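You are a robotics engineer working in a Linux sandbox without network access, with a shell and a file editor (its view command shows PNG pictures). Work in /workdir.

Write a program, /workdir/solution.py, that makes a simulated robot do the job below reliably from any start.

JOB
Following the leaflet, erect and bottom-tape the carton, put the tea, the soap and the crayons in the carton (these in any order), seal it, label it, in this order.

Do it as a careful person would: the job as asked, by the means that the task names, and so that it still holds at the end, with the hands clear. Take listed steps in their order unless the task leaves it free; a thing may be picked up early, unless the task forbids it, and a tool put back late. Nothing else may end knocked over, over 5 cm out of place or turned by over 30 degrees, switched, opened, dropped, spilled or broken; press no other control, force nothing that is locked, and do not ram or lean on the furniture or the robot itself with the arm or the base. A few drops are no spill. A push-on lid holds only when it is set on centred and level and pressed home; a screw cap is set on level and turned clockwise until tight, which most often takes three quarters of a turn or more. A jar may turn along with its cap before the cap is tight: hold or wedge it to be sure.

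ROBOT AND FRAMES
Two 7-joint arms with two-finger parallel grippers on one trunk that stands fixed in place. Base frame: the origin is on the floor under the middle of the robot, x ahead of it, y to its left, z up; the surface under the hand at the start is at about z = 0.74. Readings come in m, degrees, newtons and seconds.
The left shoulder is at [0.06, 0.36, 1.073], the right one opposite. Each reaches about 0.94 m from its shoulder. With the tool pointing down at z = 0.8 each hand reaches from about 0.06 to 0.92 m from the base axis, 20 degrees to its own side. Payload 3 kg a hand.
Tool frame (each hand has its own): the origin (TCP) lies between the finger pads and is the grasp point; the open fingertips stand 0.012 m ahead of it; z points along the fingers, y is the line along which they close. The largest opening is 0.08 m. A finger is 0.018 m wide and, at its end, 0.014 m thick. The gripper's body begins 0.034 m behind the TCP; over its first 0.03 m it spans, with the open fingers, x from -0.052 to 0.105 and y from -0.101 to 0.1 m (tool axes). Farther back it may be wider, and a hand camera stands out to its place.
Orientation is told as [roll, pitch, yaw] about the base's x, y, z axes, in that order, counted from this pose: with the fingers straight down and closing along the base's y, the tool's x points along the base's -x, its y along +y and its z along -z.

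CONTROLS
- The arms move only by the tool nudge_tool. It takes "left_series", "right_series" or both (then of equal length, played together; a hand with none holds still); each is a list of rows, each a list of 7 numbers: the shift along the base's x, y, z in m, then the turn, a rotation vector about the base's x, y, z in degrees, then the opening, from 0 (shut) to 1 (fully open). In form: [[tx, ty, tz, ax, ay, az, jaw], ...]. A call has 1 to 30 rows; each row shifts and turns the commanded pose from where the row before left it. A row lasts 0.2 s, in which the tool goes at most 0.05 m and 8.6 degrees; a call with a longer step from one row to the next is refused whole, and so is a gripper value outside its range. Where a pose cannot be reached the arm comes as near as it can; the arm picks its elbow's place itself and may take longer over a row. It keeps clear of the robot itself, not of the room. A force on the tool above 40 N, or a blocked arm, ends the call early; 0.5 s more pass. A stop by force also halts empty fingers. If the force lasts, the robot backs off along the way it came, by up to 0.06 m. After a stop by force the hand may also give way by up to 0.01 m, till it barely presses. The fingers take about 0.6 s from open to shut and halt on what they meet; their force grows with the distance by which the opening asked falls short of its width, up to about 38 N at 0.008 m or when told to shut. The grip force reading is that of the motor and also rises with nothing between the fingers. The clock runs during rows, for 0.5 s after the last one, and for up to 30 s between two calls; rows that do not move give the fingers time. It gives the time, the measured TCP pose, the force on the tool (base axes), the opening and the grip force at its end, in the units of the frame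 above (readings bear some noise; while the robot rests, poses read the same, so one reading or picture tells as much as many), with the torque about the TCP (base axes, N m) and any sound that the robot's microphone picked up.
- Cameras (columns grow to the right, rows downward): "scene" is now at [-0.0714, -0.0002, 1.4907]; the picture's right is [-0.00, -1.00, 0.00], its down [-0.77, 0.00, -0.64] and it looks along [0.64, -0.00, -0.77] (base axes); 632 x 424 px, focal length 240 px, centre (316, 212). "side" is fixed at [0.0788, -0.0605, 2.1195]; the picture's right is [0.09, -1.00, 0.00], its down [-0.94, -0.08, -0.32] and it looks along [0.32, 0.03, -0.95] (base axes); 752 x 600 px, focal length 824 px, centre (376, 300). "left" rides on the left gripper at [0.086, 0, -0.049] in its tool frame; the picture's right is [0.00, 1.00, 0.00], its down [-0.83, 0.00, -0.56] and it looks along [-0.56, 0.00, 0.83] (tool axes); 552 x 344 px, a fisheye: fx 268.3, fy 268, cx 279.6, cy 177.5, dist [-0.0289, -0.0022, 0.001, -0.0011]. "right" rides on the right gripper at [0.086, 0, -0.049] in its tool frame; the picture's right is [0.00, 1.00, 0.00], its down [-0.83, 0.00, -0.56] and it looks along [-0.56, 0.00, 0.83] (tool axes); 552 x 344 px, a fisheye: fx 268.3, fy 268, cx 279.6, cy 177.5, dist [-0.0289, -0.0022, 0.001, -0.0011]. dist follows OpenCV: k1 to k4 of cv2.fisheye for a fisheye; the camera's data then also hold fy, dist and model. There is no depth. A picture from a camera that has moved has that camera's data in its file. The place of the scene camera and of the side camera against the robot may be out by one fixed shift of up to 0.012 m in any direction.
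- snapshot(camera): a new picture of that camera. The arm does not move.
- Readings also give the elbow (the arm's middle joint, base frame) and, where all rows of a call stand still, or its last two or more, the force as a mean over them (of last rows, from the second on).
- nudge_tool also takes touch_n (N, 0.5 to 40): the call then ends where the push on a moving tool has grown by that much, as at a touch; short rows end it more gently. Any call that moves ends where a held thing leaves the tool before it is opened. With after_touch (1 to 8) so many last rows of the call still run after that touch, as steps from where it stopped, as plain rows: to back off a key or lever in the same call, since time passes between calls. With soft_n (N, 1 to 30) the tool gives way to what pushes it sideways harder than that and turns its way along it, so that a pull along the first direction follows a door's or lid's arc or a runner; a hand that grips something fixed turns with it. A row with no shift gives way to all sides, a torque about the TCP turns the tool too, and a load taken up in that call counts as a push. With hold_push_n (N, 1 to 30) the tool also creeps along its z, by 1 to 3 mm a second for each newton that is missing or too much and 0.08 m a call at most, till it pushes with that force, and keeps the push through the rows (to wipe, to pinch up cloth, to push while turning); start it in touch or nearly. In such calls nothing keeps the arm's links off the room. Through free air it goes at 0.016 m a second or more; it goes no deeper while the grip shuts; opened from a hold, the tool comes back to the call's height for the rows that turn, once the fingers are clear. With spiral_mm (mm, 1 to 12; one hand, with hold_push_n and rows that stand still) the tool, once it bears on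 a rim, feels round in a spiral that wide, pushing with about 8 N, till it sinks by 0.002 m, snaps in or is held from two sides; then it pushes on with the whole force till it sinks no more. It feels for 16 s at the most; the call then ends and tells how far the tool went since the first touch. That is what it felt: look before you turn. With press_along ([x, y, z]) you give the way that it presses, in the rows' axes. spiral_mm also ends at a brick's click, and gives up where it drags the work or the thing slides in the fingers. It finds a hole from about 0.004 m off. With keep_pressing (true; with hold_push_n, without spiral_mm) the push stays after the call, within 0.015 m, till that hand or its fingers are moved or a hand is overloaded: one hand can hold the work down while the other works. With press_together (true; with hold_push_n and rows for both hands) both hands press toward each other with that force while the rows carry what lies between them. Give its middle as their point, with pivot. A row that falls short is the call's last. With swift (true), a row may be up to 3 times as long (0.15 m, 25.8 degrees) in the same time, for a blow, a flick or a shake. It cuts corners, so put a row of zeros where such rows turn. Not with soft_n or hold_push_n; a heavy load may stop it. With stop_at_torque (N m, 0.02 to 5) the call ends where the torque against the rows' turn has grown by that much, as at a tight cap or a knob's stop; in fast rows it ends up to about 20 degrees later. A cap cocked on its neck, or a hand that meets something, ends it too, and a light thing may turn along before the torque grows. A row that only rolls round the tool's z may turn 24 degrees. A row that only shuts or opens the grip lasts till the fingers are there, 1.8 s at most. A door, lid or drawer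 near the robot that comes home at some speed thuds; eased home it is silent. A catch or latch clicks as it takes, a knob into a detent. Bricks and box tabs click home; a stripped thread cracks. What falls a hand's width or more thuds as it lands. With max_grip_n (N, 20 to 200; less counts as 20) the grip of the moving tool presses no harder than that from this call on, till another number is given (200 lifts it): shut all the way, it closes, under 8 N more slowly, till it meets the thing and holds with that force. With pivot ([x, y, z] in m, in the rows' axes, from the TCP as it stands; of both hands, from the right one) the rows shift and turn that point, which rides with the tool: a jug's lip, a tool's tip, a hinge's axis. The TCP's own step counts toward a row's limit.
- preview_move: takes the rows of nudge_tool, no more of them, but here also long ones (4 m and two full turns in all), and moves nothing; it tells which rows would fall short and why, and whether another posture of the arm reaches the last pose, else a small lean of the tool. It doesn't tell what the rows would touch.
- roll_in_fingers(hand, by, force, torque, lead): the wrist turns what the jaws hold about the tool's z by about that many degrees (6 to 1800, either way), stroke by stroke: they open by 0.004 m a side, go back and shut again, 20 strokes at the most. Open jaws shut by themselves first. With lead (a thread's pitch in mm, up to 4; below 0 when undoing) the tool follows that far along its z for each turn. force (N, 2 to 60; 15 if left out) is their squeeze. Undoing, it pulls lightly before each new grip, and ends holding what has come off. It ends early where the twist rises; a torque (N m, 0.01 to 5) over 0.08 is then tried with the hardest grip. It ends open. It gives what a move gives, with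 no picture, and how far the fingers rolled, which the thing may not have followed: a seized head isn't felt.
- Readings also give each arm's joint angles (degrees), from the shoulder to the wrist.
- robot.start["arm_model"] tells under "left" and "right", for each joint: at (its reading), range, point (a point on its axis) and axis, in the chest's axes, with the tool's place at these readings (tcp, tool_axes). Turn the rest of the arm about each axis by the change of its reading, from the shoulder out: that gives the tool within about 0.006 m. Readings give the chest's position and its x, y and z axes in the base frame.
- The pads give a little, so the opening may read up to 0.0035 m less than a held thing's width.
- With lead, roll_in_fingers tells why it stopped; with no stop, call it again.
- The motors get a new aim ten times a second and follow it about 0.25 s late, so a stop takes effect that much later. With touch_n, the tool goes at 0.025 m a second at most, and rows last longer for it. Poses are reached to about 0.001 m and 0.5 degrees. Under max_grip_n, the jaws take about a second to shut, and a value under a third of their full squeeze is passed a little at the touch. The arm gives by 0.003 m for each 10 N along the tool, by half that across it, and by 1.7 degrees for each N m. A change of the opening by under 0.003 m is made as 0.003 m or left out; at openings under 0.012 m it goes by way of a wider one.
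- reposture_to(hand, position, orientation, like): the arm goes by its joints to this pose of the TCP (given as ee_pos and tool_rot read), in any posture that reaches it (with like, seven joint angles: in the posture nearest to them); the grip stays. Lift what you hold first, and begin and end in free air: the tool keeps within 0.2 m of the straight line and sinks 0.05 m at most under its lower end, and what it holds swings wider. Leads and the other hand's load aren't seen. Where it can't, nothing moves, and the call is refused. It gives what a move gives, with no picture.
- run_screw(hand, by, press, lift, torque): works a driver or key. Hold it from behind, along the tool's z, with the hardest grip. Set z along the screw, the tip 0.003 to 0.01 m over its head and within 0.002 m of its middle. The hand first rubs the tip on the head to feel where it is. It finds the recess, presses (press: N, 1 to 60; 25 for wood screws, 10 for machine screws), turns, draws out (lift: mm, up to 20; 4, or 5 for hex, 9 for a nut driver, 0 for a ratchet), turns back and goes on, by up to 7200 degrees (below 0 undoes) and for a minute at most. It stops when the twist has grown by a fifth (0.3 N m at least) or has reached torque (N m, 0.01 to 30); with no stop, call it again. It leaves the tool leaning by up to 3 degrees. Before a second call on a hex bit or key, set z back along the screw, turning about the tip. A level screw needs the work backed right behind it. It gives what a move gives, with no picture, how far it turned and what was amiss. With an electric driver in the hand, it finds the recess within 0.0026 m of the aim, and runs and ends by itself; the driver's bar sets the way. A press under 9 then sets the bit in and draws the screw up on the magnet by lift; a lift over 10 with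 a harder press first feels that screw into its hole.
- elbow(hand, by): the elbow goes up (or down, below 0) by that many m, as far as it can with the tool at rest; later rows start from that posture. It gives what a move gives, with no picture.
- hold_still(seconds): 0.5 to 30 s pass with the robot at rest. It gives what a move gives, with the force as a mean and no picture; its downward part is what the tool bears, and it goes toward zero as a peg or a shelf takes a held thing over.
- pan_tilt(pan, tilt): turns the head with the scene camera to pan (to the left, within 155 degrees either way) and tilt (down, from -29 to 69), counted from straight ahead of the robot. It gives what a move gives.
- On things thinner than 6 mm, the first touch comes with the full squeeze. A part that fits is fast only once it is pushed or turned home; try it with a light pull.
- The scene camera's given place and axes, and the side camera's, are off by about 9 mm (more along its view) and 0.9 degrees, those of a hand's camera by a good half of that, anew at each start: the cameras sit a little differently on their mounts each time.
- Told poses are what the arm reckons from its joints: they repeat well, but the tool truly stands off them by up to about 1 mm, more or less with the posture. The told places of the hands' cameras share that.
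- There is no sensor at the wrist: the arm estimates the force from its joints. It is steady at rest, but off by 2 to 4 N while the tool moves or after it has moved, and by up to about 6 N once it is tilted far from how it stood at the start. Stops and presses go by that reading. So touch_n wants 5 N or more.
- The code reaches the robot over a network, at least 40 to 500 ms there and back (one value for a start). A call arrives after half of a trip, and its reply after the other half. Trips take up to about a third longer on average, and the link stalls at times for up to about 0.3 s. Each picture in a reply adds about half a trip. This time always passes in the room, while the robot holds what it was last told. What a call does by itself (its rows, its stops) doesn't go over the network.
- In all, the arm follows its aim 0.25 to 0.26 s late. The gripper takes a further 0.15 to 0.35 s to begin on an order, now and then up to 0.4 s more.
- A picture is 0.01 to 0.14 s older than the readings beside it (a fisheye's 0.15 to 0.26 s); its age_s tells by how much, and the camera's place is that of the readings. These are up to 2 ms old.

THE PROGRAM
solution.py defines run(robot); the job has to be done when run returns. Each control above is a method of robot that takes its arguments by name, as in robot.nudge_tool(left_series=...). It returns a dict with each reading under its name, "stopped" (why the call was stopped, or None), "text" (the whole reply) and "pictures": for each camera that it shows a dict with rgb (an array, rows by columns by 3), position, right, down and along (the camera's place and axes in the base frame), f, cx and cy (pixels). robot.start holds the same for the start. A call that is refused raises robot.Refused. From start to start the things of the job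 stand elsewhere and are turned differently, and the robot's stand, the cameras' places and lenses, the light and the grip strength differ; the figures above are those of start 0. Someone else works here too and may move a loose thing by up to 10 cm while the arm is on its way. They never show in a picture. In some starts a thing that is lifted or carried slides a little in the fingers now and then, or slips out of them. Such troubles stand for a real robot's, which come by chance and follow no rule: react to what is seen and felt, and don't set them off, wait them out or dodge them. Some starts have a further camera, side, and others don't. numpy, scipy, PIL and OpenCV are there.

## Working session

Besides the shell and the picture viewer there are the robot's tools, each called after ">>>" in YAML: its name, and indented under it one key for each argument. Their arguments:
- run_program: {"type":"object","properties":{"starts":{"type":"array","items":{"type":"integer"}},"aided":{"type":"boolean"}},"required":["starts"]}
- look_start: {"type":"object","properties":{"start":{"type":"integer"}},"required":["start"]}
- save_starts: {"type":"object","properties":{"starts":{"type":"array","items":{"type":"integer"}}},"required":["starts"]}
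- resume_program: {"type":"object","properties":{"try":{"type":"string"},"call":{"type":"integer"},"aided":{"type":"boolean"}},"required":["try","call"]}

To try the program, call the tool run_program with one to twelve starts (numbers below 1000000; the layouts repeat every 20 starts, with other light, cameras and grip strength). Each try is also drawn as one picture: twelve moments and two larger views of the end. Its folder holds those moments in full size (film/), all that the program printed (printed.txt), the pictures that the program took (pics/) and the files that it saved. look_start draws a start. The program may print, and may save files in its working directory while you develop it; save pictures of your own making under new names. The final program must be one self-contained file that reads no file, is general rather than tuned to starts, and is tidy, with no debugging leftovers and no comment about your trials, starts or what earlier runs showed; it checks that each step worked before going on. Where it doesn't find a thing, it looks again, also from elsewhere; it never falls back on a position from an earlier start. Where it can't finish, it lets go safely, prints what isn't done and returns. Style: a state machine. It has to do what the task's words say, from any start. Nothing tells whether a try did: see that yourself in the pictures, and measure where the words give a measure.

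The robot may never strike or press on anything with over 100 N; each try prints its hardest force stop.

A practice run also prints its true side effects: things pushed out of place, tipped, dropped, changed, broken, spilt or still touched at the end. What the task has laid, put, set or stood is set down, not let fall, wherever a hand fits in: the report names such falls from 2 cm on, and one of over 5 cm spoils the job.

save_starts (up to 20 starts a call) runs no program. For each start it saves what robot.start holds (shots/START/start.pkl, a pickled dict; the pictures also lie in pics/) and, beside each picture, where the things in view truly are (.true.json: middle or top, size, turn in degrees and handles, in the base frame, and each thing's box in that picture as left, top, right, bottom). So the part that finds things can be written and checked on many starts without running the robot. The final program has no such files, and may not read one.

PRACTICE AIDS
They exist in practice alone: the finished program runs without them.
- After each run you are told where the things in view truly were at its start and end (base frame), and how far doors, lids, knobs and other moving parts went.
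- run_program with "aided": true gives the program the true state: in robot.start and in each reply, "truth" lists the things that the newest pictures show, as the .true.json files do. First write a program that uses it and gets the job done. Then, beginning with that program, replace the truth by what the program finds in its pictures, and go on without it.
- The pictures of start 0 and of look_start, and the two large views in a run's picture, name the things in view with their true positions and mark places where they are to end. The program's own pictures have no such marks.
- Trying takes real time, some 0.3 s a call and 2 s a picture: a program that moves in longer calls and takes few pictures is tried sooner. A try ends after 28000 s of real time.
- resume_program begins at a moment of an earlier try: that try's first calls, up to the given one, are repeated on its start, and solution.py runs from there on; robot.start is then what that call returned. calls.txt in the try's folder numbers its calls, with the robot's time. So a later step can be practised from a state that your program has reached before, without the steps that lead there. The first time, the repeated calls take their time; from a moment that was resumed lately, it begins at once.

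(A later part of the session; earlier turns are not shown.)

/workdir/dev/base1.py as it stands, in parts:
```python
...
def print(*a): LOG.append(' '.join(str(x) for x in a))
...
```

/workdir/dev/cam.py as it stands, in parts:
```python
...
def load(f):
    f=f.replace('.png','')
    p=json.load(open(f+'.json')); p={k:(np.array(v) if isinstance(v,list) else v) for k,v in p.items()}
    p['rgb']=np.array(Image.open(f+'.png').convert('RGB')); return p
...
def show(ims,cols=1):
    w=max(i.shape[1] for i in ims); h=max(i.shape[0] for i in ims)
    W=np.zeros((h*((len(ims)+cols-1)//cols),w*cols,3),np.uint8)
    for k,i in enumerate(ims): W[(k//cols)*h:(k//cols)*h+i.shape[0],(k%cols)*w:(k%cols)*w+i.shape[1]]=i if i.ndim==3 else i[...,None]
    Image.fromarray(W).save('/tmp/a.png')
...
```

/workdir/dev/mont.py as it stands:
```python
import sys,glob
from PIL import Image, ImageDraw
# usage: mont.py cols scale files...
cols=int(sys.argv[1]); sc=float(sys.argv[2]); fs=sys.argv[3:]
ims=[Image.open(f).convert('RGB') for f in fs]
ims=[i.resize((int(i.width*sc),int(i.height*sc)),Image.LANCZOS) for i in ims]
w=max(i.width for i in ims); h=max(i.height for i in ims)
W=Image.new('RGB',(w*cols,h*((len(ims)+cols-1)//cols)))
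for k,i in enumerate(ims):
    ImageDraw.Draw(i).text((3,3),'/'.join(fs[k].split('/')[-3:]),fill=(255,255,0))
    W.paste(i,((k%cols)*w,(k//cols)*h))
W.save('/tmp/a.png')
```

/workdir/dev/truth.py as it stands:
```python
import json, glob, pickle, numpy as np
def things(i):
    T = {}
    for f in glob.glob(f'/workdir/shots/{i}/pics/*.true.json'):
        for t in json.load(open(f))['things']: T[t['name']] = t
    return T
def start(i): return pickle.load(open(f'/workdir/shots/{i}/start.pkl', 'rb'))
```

View /tmp/a.png

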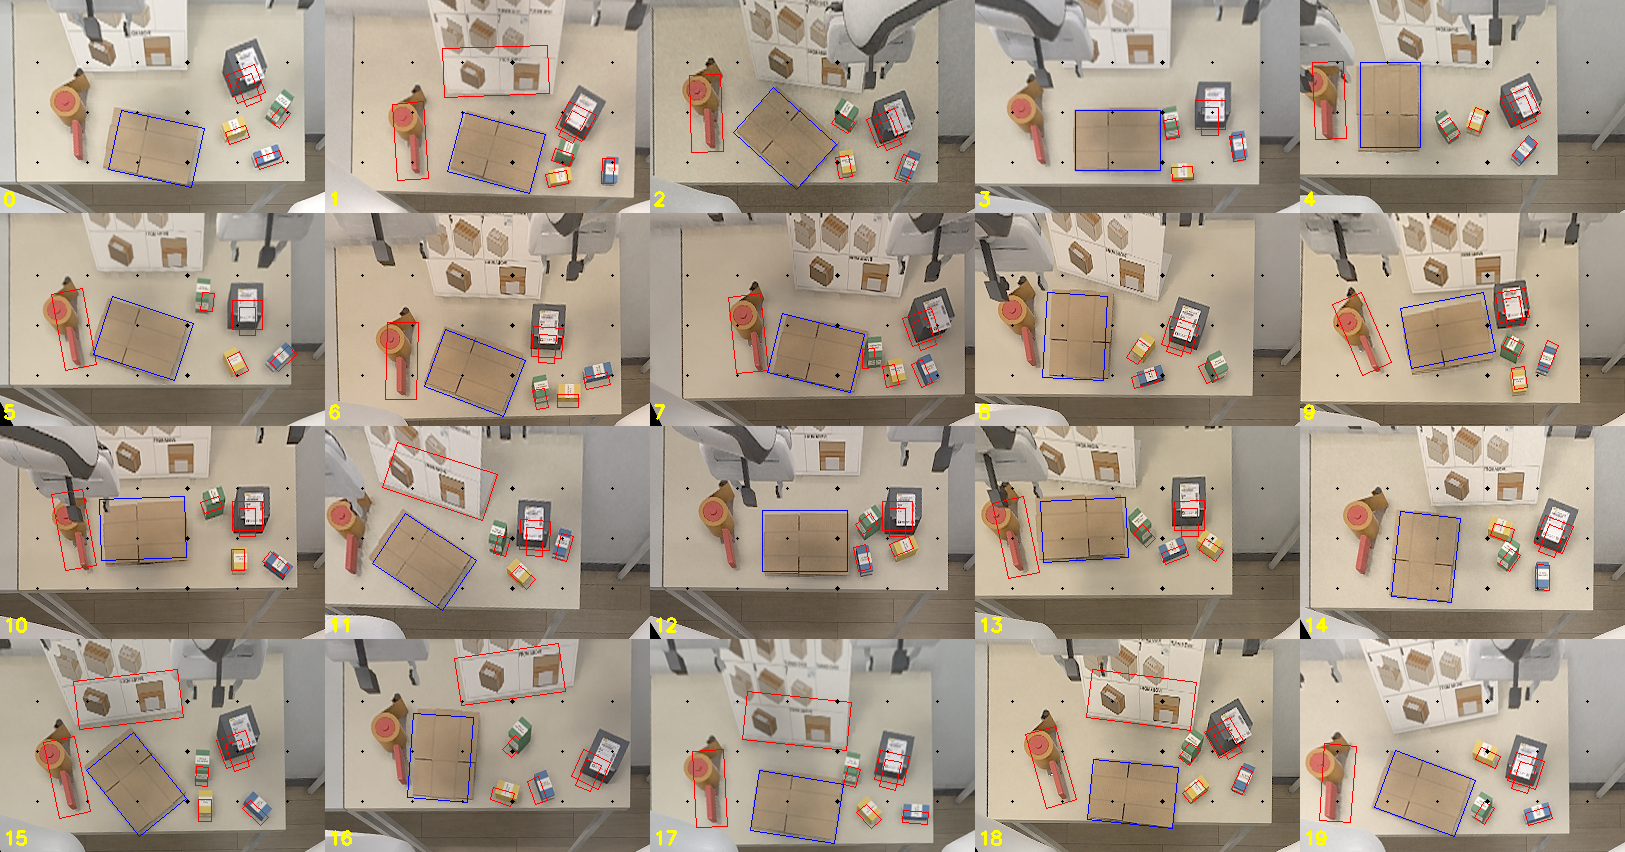

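```bash
cd /workdir/dev; python3 - <<'EOF'
from truth import *
for i in range(20):
    T=things(i); s=start(i)
    f=lambda n:(f"({T[n].get('centre',T[n].get('top'))[0]:.2f},{T[n].get('centre',T[n].get('top'))[1]:.2f}|{T[n]['yaw']:.0f})" if n in T else '-')
    oth=[n for n in T if not n.startswith('carton') and n not in ('tea','soap','crayons','red tape gun','label feeder','return waybill')]
    print(i,'side' in s['pictures'],'C',f('carton inside'),'G',f('red tape gun'),'t',f('tea'),'s',f('soap'),'c',f('crayons'),'L',f('return waybill'),[(n,f(n)) for n in oth if 'yaw' in T[n]], s['chest position'][2])
EOF
python3 mont.py 4 0.75 ../shots/{0..19}/pics/000_scene.png; cp /tmp/a.png /tmp/b.png
```

```text
0 True C (0.42,0.20|-102) G - t (0.58,-0.37|52) s (0.51,-0.20|20) c (0.41,-0.33|-161) L (0.69,-0.24|-68) [] 1.0731
1 True C (0.41,0.14|-105) G (0.48,0.41|4) t (0.42,-0.20|-17) s (0.33,-0.18|11) c (0.36,-0.38|88) L (0.54,-0.24|-119) [('leaflet', '(0.77,0.07|-88)')] 1.073
2 True C (0.51,0.29|-132) G (0.60,0.53|2) t (0.56,-0.02|-33) s (0.38,-0.03|-80) c (0.38,-0.27|69) L (0.51,-0.20|-69) [] 1.0731
3 True C (0.45,0.25|-90) G - t (0.53,-0.04|101) s (0.35,-0.08|-178) c (0.46,-0.30|99) L (0.56,-0.19|-90) [] 1.0729
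4 True C (0.56,0.34|0) G (0.65,0.63|2) t (0.53,0.15|125) s (0.57,0.04|-109) c (0.45,-0.15|48) L (0.60,-0.14|-65) [] 1.0728
5 True C (0.53,0.26|-108) G (0.58,0.45|10) t (0.69,-0.08|84) s (0.45,-0.20|-64) c (0.47,-0.39|-136) L (0.61,-0.24|-90) [] 1.073
6 True C (0.39,0.23|-111) G (0.46,0.44|-1) t (0.31,-0.11|101) s (0.30,-0.22|-1) c (0.38,-0.34|12) L (0.51,-0.14|-93) [] 1.073
7 True C (0.46,0.16|-104) G (0.57,0.36|6) t (0.47,-0.12|-87) s (0.40,-0.21|-78) c (0.41,-0.34|113) L (0.57,-0.34|-71) [] 1.0731
8 True C (0.48,0.31|-3) G - t (0.41,-0.18|117) s (0.49,0.10|-126) c (0.39,0.07|18) L (0.54,-0.06|-108) [] 1.0728
9 True C (0.52,0.22|-79) G (0.57,0.50|23) t (0.52,-0.10|-28) s (0.39,-0.13|-82) c (0.48,-0.24|70) L (0.66,-0.10|-81) [] 1.073
10 True C (0.59,0.24|-88) G (0.63,0.45|10) t (0.73,-0.10|19) s (0.52,-0.20|-90) c (0.50,-0.35|-38) L (0.67,-0.24|-90) [] 1.0729
11 True C (0.51,0.44|-124) G - t (0.57,0.04|74) s (0.45,-0.04|-42) c (0.56,-0.21|-105) L (0.59,-0.09|-92) [('leaflet', '(0.83,0.29|-108)')] 1.073
12 True C (0.55,0.20|-90) G - t (0.66,-0.12|36) s (0.57,-0.26|23) c (0.52,-0.10|-78) L (0.67,-0.24|-90) [] 1.0732
13 True C (0.68,0.24|93) G (0.60,0.59|12) t (0.61,0.07|-47) s (0.55,-0.19|145) c (0.54,-0.05|23) L (0.66,-0.11|-89) [] 1.073
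14 True C (0.45,0.21|-6) G - t (0.52,-0.09|55) s (0.62,-0.06|162) c (0.44,-0.23|-91) L (0.59,-0.26|-111) [] 1.0732
15 True C (0.50,0.28|-141) G (0.50,0.48|12) t (0.50,-0.06|86) s (0.36,-0.07|-91) c (0.35,-0.27|-43) L (0.58,-0.20|-72) [('leaflet', '(0.81,0.24|-83)')] 1.073
16 True C (0.50,0.25|-4) G - t (0.62,-0.00|48) s (0.42,0.04|-17) c (0.44,-0.10|-70) L (0.50,-0.30|-114) [('leaflet', '(0.91,0.01|-82)')] 1.0732
17 True C (0.34,0.24|-99) G (0.45,0.51|3) t (0.50,-0.06|77) s (0.34,-0.13|133) c (0.34,-0.31|-4) L (0.51,-0.21|-102) [('leaflet', '(0.72,0.16|-96)')] 1.0731
18 True C (0.40,0.19|-96) G (0.54,0.45|16) t (0.59,-0.11|54) s (0.44,-0.13|-141) c (0.48,-0.32|-113) L (0.63,-0.26|-59) [('leaflet', '(0.81,0.08|-97)')] 1.0729
19 True C (0.41,0.33|-110) G (0.47,0.60|-4) t (0.35,0.01|58) s (0.57,-0.00|156) c (0.34,-0.20|17) L (0.50,-0.15|-108) [] 1.073
```

View /tmp/b.png

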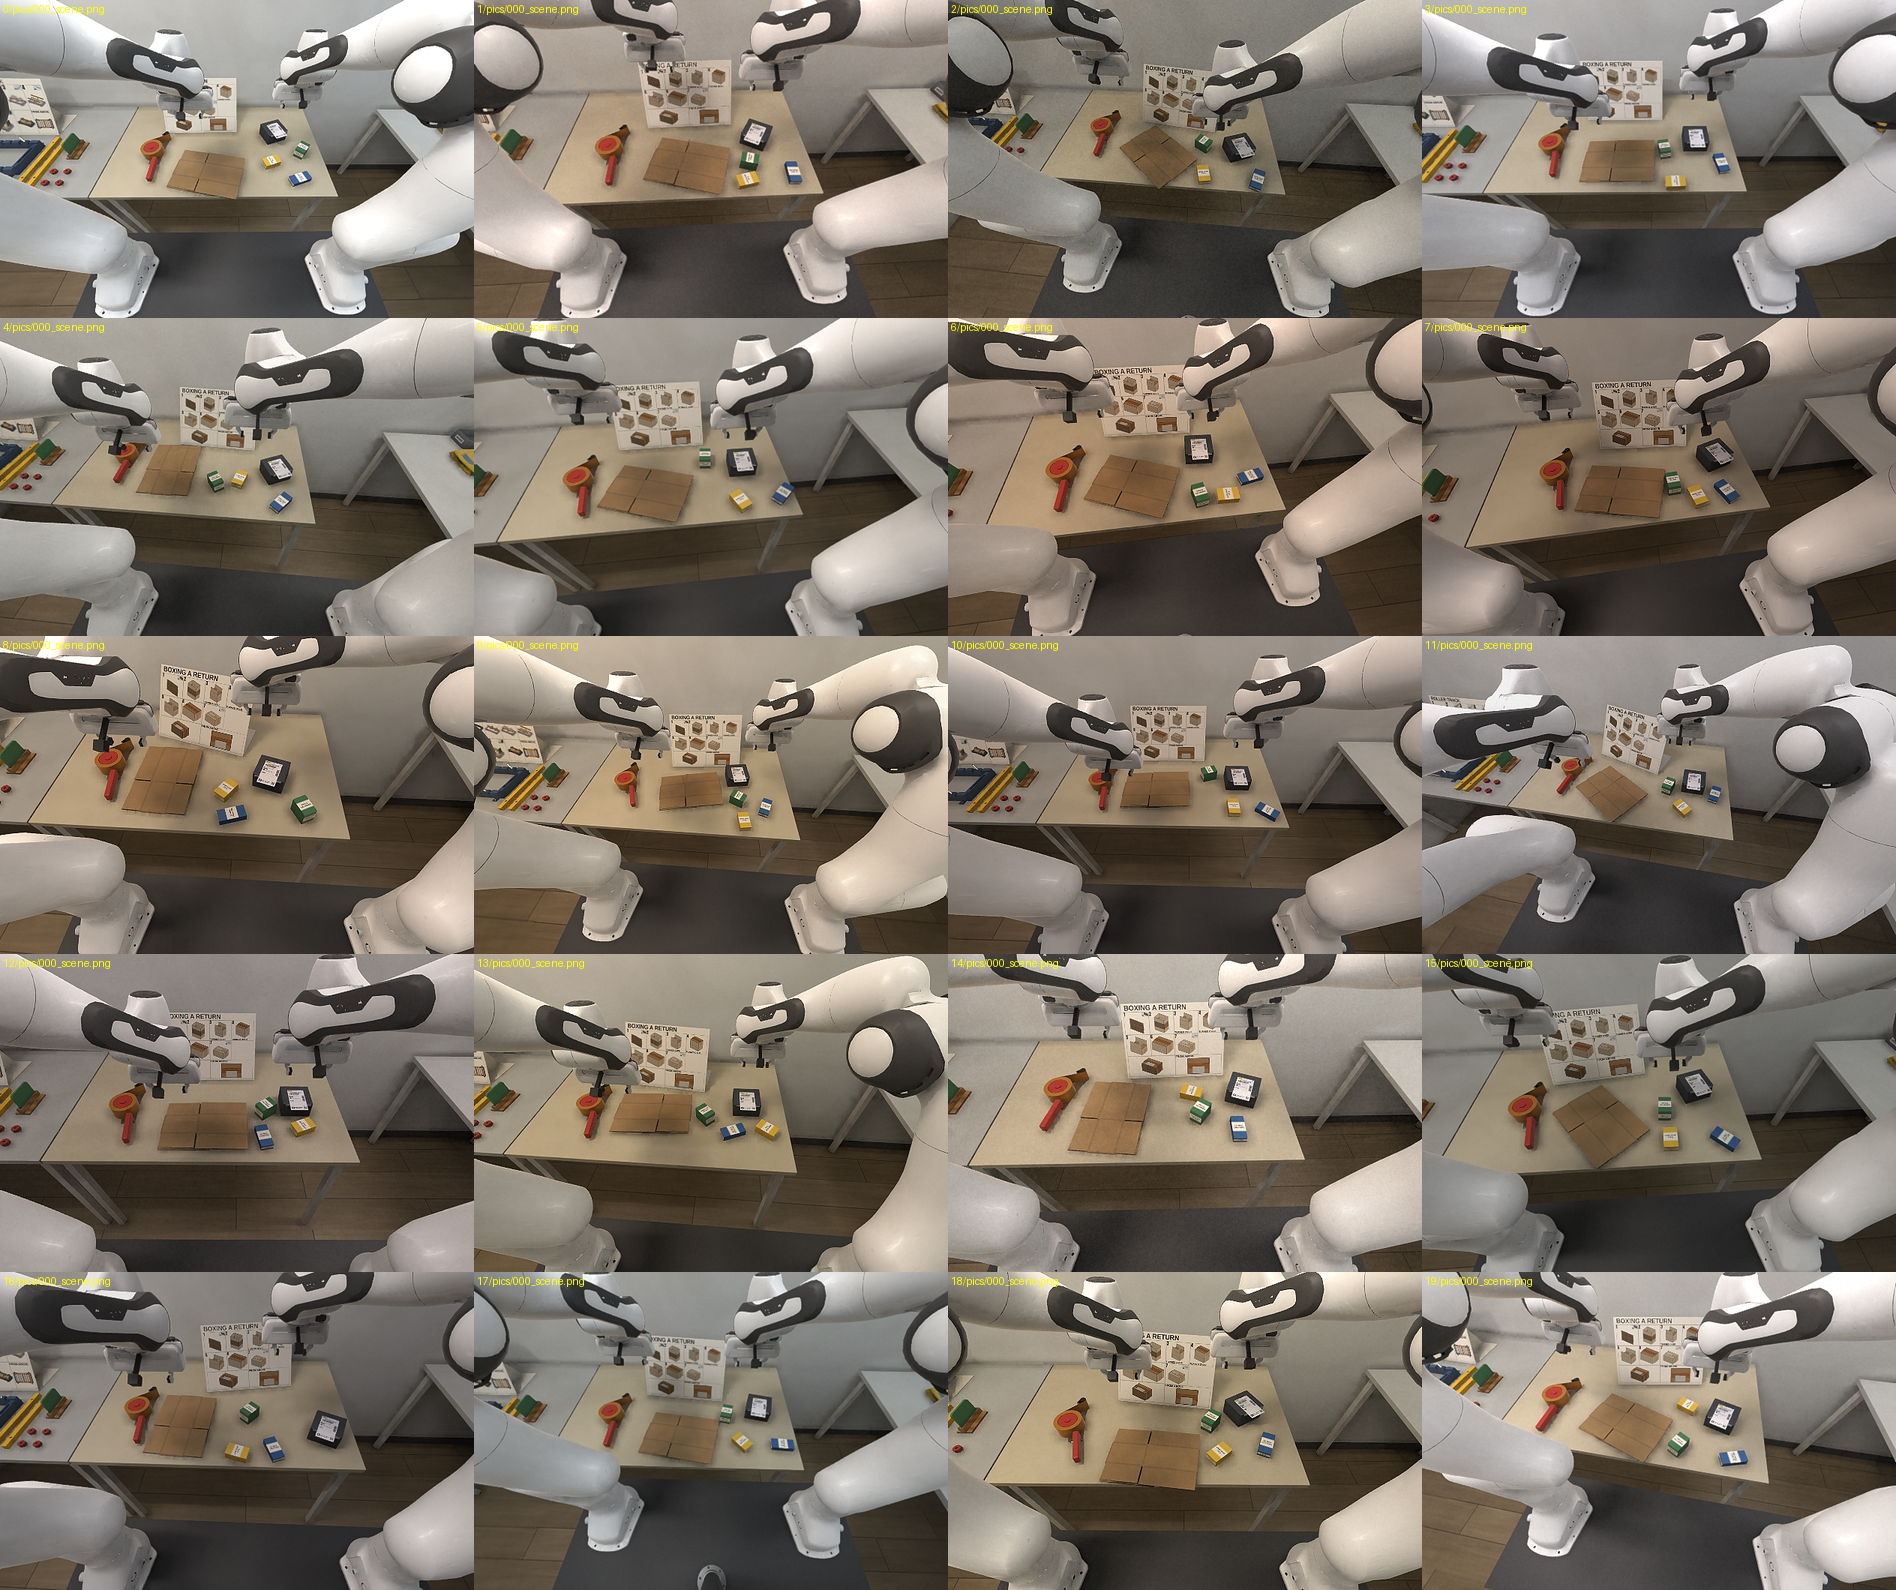

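```bash
cd /workdir; grep -h '^\[-\?[0-9]' runs/03[3-9]*/log.txt runs/040*/log.txt | sort -u | head -20; cat dev/kin.py | head -5; cd dev; python3 - <<'EOF'
from truth import *
S={}
for i in range(20):
    for n,t in things(i).items():
        if 'size' in t: S.setdefault(n,set()).add((tuple(t['size']),t.get('centre',[0,0,0])[2]))
for n,s in S.items(): print(n,s if len(s)<4 else (len(s),list(s)[:4]))
s=start(0); print(s.keys()); m=s['arm_model']['left']; print(m); print({k:v for k,v in s['pictures']['left'].items() if k!='rgb'})
import cv2; print(cv2.__version__, hasattr(cv2,'SIFT_create'))
EOF
```

```text
[110.6, -58.1, -109.1, 139.8, 72.0, 28.1, -23.8] [-18.1, 39.0, 43.2, 122.8, 97.7, 48.1, -25.4]
[110.6, -63.5, -110.4, 132.9, 31.3, 41.9, -82.2] [-16.0, 41.9, 39.2, 113.3, 70.0, 60.5, -97.3]
[111.6, -68.0, -115.5, 133.7, 50.5, 40.3, -57.9] [-17.7, 48.3, 39.3, 115.7, 84.2, 61.4, -66.8]
[126.6, -48.8, -123.7, 133.4, 62.9, 35.2, 29.3] [-10.5, 44.4, 36.2, 116.0, 79.7, 45.1, 29.6]
[31.2, -30.8, -9.8, 169.9, 107.2, 69.9, 26.3] [28.4, 54.2, 14.0, 55.7, 0.1, 87.3, -144.5]
[31.4, 56.6, -39.7, 79.9, 121.9, 101.8, 112.1]
[65.1, -21.7, -44.5, 173.7, 109.8, 67.4, -20.0]
import numpy as np, pickle, cv2
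from scipy.spatial.transform import Rotation as Rot
def axis_turn(a, t):
    K = np.array([[0, -a[2], a[1]], [a[2], 0, -a[0]], [-a[1], a[0], 0]])
    return np.eye(3) + np.sin(t) * K + (1 - np.cos(t)) * K @ K
tea {((0.05, 0.075, 0.06), 0.77)}
carton inside {((0.188, 0.128), 0)}
soap {((0.052, 0.085, 0.034), 0.757)}
crayons {((0.048, 0.1, 0.028), 0.754)}
return waybill {((0.066, 0.113, 0.0), 0.815)}
label feeder {((0.12, 0.118, 0.075), 0.777)}
leaflet {((0.42, 0.193, 0.265), 0.873)}
red tape gun {((0.307, 0.125, 0.058), 0.769)}
carton {((0.2, 0.101, 0.004), 0.742)}
dict_keys(['stopped', 'text', 'time_s', 'left_ee_pos', 'left_tool_rot', 'left_wrist_force', 'left_ft_torque', 'left_width', 'left_grasp_force', 'left_joint angles', 'left_elbow', 'right_ee_pos', 'right_tool_rot', 'right_wrist_force', 'right_ft_torque', 'right_width', 'right_grasp_force', 'right_joint angles', 'right_elbow', 'chest position', 'chest axes', 'head pan, tilt', 'pictures', 'arm_model'])
{'at': [17.15, -6.63, 4.76, 130.99, 0.67, 55.62, 21.46], 'range': [[-164.0, 164.0], [-99.0, 99.0], [-164.0, 164.0], [6.0, 174.0], [-164.0, 164.0], [-33.0, 179.0], [-209.0, 119.0]], 'point': [[0.06, 0.36, 0.0], [0.06, 0.36, 0.0], [0.0251, 0.3708, 0.3139], [0.1011, 0.3401, 0.3234], [0.439, 0.206, 0.1746], [0.439, 0.206, 0.1746], [0.5208, 0.1737, 0.0676]], 'axis': [[0.0, 0.0, -1.0], [0.2949, 0.9555, 0.0], [0.1104, -0.0341, -0.9933], [0.3728, 0.9279, 0.0096], [-0.7678, 0.3026, 0.5647], [0.3667, 0.9304, 0.0], [0.0, 0.0, 1.0]], 'slides': [False, False, False, False, False, False, False], 'tcp': [0.5208, 0.1737, -0.0324], 'tool_axes': [[-1.0, 0.0009, 0.0], [0.0009, 1.0, 0.0], [0.0, 0.0, -1.0]]}
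{'position': array([0.4348, 0.1739, 1.0907]), 'right': array([ 1.4e-03,  1.0e+00, -2.0e-04]), 'down': array([ 0.8272, -0.001 ,  0.5619]), 'along': array([ 0.5619, -0.001 , -0.8272]), 'f': 268.3, 'cx': 279.6, 'cy': 177.5, 'fy': 268.0, 'dist': array([-0.0289, -0.0022,  0.001 , -0.0011]), 'model': 'fisheye', 'age_s': 0.177}
4.12.0 True
```

```bash
mkdir -p /workdir/src && cd /workdir/src && ls ../runs/044_start10 ../runs/044_start10/pics | head -20; cat > a_base.py <<'EOF'
"""Erects, bottom-tapes, packs, seals and labels a carton with two arms.

The job is a state machine (class Job). Every state measures what it works on with the hand
cameras, acts, checks the outcome and names the next state. Lengths are in m, angles in degrees.
"""
from collections import Counter, namedtuple
from itertools import combinations, product

import cv2
import numpy as np
from scipy.optimize import least_squares
from scipy.spatial.transform import Rotation

# ---------------------------------------------------------------------------- sizes of things

TABLE = 0.74
LENGTH, WIDTH, CARD, FLAP = 0.204, 0.144, 0.0035, 0.071     # carton, between the middles of its walls
RIM = {'bottom': 0.172, 'top': 0.103}                       # height of the long hinges of the end that is up
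FLAT = (0.344, 0.243)                                       # the carton as it lies folded
GOODS = {'tea': (0.075, 0.05, 0.06), 'soap': (0.085, 0.052, 0.034), 'crayons': (0.1, 0.048, 0.028)}
LABEL = (0.113, 0.066)
FEEDER = (0.118, 0.12, 0.075)
GUN_GRIP = np.array([-0.035, -0.016, 0.026])                # on the handle, from the lying gun's middle
ROLLER = np.array([0.177, -0.037, 0.003])                   # the gun's roller, from that grip
HANDS = ('left', 'right')
SIDE = {'left': 1, 'right': -1}

# ---------------------------------------------------------------------------- geometry

X, Y, UP = np.eye(3)
DOWN = np.diag([-1.0, 1.0, -1.0])                           # the tool's axes with the fingers straight down


def vec(*parts):
    return np.array(parts, float)


def unit(v):
    return v / np.maximum(np.linalg.norm(v, axis=-1, keepdims=True), 1e-12)


def sin(angle):
    return np.sin(np.radians(angle))


def cos(angle):
    return np.cos(np.radians(angle))


def wrap(angle, period=360):
    return (angle + period / 2) % period - period / 2


def level(angle):
    """The level unit vector with this heading."""
    return vec(cos(angle), sin(angle), 0)


def heading_of(v):
    return np.degrees(np.arctan2(v[1], v[0]))


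def turn(rotation_vector):
    return Rotation.from_rotvec(rotation_vector, degrees=True).as_matrix()


def turn_between(start, end):
    return Rotation.from_matrix(end @ start.T).as_rotvec(degrees=True)


class Spot:
    """A place on the table with a heading: a points ahead, n to the left. Calling it gives a point."""

    def __init__(self, x, y, heading):
        self.x, self.y, self.heading = x, y, heading
        self.origin, self.a, self.n = vec(x, y, TABLE), level(heading), level(heading + 90)
        self.axes = np.stack([self.a, self.n, UP], 1)

    def __call__(self, ahead=0.0, left=0.0, up=0.0):
        return self.origin + self.axes @ vec(ahead, left, up)

    def __repr__(self):
        return f'({self.x:.3f}, {self.y:.3f}) heading {self.heading:.1f}'

    def world(self, points):
        return self.origin + np.asarray(points) @ self.axes.T

    def local(self, points):
        return (points - self.origin) @ self.axes

    def moved(self, ahead=0.0, left=0.0, by=0.0):
        return Spot(*self(ahead, left)[:2], self.heading + by)

    def toward(self, other, share):
        x, y, _ = self.origin + share * (other.origin - self.origin)
        return Spot(x, y, self.heading + share * wrap(other.heading - self.heading))

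    def near(self, other, distance, angle, period=360):
        return (np.linalg.norm(self.origin - other.origin) < distance
                and abs(wrap(self.heading - other.heading, period)) < angle)


class Pose(namedtuple('Pose', 'p R jaw', defaults=[None])):
    """The TCP, the tool's axes and the opening (None: as it is)."""

    def shifted(self, by):
        return self._replace(p=self.p + by)

    def raised(self, by):
        return self.shifted(by * UP)

    def at_height(self, height):
        return self.raised(TABLE + height - self.p[2])

    def opened(self, jaw):
        return self._replace(jaw=jaw)


def tool_axes(z, x):
    z = unit(z)
    x = unit(x - z * (x @ z))
    return np.stack([x, np.cross(z, x), z], 1)


def leaning(toward, angle, camera_up=False):
    """Fingers tilted from straight down toward a level direction; the camera is behind or above them."""
    side = 1 if camera_up else -1
    return tool_axes(toward * sin(angle) - UP * cos(angle), side * (toward * cos(angle) + UP * sin(angle)))


def touching(point, R, jaw=None, with_part=(0, 0, 0.012)):
    """The pose that brings a part of the hand (by default the fingertips) to a point."""
    return Pose(point - R @ vec(*with_part), R, jaw)


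def looking(eye, target, ahead=None):
    """The pose that puts the hand's camera at eye, aimed at target, the fingers on the side ahead."""
    along = unit(target - eye)
    ahead = unit(along * vec(1, 1, 0)) if ahead is None else ahead
    down = unit(ahead - along * (ahead @ along))
    R = tool_axes(0.827 * along - 0.562 * down, -0.562 * along - 0.827 * down)
    return touching(eye, R, 1.0, (0.086, 0, -0.049))


# ---------------------------------------------------------------------------- moving the arms

class Trouble(Exception):
    """A step did not go as meant."""


class Arms:
    """Moves the hands through lists of poses and keeps the newest readings."""

    MIDDLE_YAW = {'left': 30, 'right': 60}      # a hand never turns through the yaw opposite to this
    PARK = {'left': looking(vec(0.40, 0.38, 1.24), vec(0.58, 0.38, TABLE)),
            'right': looking(vec(0.40, -0.2, 1.24), vec(0.58, -0.2, TABLE))}

    def __init__(self, robot):
        self.robot, self.reading, self.heard = robot, robot.start, ''
        self.aim = {h: self.pose(h).opened(min(1.0, self.width(h) / 0.08)) for h in HANDS}

    def pose(self, hand):
        R = Rotation.from_euler('xyz', self.reading[hand + '_tool_rot'], degrees=True).as_matrix() @ DOWN
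        return Pose(vec(*self.reading[hand + '_ee_pos']), R)

    def width(self, hand):
        return self.reading[hand + '_width']

    def force(self, hand):
        return vec(*self.reading[hand + '_wrist_force'])

    def call(self, control, **arguments):
        self.reading = getattr(self.robot, control)(**arguments)
        self.heard += ' '.join(line for line in self.reading['text'].splitlines() if line.startswith('heard'))

    def wait(self, seconds):
        self.call('hold_still', seconds=seconds)

    def tilt_and_yaw(self, hand, R):
        axis = np.cross(-UP, R[:, 2])
        tilt = unit(axis) * np.degrees(np.arctan2(np.linalg.norm(axis), -R[2, 2]))
        yaw = heading_of(-turn(-tilt) @ R[:, 0])
        return vec(tilt[0], tilt[1], self.MIDDLE_YAW[hand] + wrap(yaw - self.MIDDLE_YAW[hand]))

    def between(self, hand, start, end, count):
        """count poses that lead from start to end, the tilt and the yaw changing evenly."""
        a, b = self.tilt_and_yaw(hand, start.R), self.tilt_and_yaw(hand, end.R)
        jaw = start.jaw if end.jaw is None else end.jaw
        poses = []
        for share in np.arange(1, count + 1) / count:
            v = a + share * (b - a)
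            poses.append(Pose(start.p + share * (end.p - start.p), turn(v * (1, 1, 0)) @ turn(v * UP) @ DOWN, jaw))
        return poses

    def go(self, left=(), right=(), step=0.04, exact=True):
        """Both hands pass their poses in time with each other, at most step a row."""
        ways = {h: list(way) for h, way in zip(HANDS, (left, right)) if len(way)}
        paths = {h: [self.aim[h]] for h in ways}
        for i in range(max(map(len, ways.values()))):
            ends = {h: way[min(i, len(way) - 1)] for h, way in ways.items()}
            count = 1
            for h, end in ends.items():
                start = paths[h][-1]
                change = self.tilt_and_yaw(h, end.R) - self.tilt_and_yaw(h, start.R)
                count = max(count, np.linalg.norm(end.p - start.p) / step, (np.hypot(*change[:2]) + abs(change[2])) / 8)
            for h, end in ends.items():
                paths[h] += self.between(h, paths[h][-1], end, int(np.ceil(count)))
        self.follow({h: path[1:] for h, path in paths.items()}, exact)

    def follow(self, paths, exact):
        while any(paths.values()):
            series = {}
            for h in paths:
                part, paths[h] = [self.aim[h]] + paths[h][:30], paths[h][30:]
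                series[h + '_series'] = [[*map(float, b.p - a.p), *map(float, turn_between(a.R, b.R)), float(b.jaw)]
                                         for a, b in zip(part, part[1:])]
                self.aim[h] = part[-1]
            self.call('nudge_tool', **series)
            if self.reading['stopped']:
                for h in HANDS:
                    self.aim[h] = self.pose(h).opened(self.aim[h].jaw)
                raise Trouble(self.reading['stopped'])
            short = [h for h in paths if any(key.startswith(h + ' hand out of reach') for key in self.reading)]
            for h in short:
                meant, self.aim[h] = self.aim[h], self.pose(h).opened(self.aim[h].jaw)
                miss = np.linalg.norm(meant.p - self.aim[h].p) + np.linalg.norm(turn_between(meant.R, self.aim[h].R)) / 500
                if exact and miss > 0.012:
                    raise Trouble(f'the {h} hand cannot reach its pose')
            if short and any(paths.values()):
                self.go(**{h: path[:1] for h, path in paths.items()}, step=0.02, exact=False)

    def move(self, hand, *poses, **options):
        self.go(**{hand: poses}, **options)

    def grip(self, hand, jaw):
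        self.move(hand, self.aim[hand].opened(jaw))
        return self.width(hand)

    def travel(self, **goals):
        """Empty hands rise clear of everything on the table, turn apart from each other and go to their goals."""
        ways = {}
        for h, goal in goals.items():
            start = self.aim[h]
            high = [pose.at_height(max(0.33, pose.p[2] - TABLE)) for pose in (start, goal)]
            half = self.between(h, *high, 2)[0]
            if np.linalg.norm(self.tilt_and_yaw(h, goal.R) - self.tilt_and_yaw(h, start.R)) > 100:
                half = half.shifted(0.5 * (self.PARK[h].p - half.p))
            ways[h] = [high[0], half, high[1], goal]
        self.go(**ways, exact=False)

    def park(self, *hands):
        """Takes hands out of the way, to where they overlook the table, with the elbows up."""
        hands = hands or HANDS
        away = [h for h in hands if np.linalg.norm(self.aim[h].p - self.PARK[h].p) > 0.005]
        if away:
            self.travel(**{h: self.PARK[h] for h in away})
        for h in hands:
            joints = self.reading[h + '_joint angles']
            if max(abs(joints[0]), abs(joints[2]), abs(joints[4])) > 35:
                self.straighten(h)

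    def straighten(self, hand):
        try:
            self.call('reposture_to', hand=hand, position=list(self.reading[hand + '_ee_pos']),
                      orientation=list(self.reading[hand + '_tool_rot']), like=[5, 0, 0, 95, 0, 100, 5])
        except self.robot.Refused:
            return
        self.aim[hand] = self.pose(hand).opened(self.aim[hand].jaw)


EOF
cd ../dev; python3 - <<'EOF'
from cam import *
import glob
# leaflet lean + gun shape: view
p=load('../shots/1/pics/000_side'); q=load('../shots/1/pics/000_left')
T=[t for t in json.load(open('../shots/1/pics/000_side.true.json'))['things']]
fs=sorted(glob.glob('../runs/039_start10/pics/*right.png'))
show([load(f)['rgb'] for f in fs[-2:]]+[load(f)['rgb'] for f in sorted(glob.glob('../runs/040_start10/pics/*right.png'))[-3:]]+[q['rgb']],3)
EOF
```

```text
../runs/044_start10:
calls.txt
film
film.png
log.txt
pics
printed.txt
solution.py

../runs/044_start10/pics:
284_right.json
284_right.png
288_right.json
288_right.png
290_right.json
290_right.png
292_right.json
292_right.png
294_right.json
294_right.png
```

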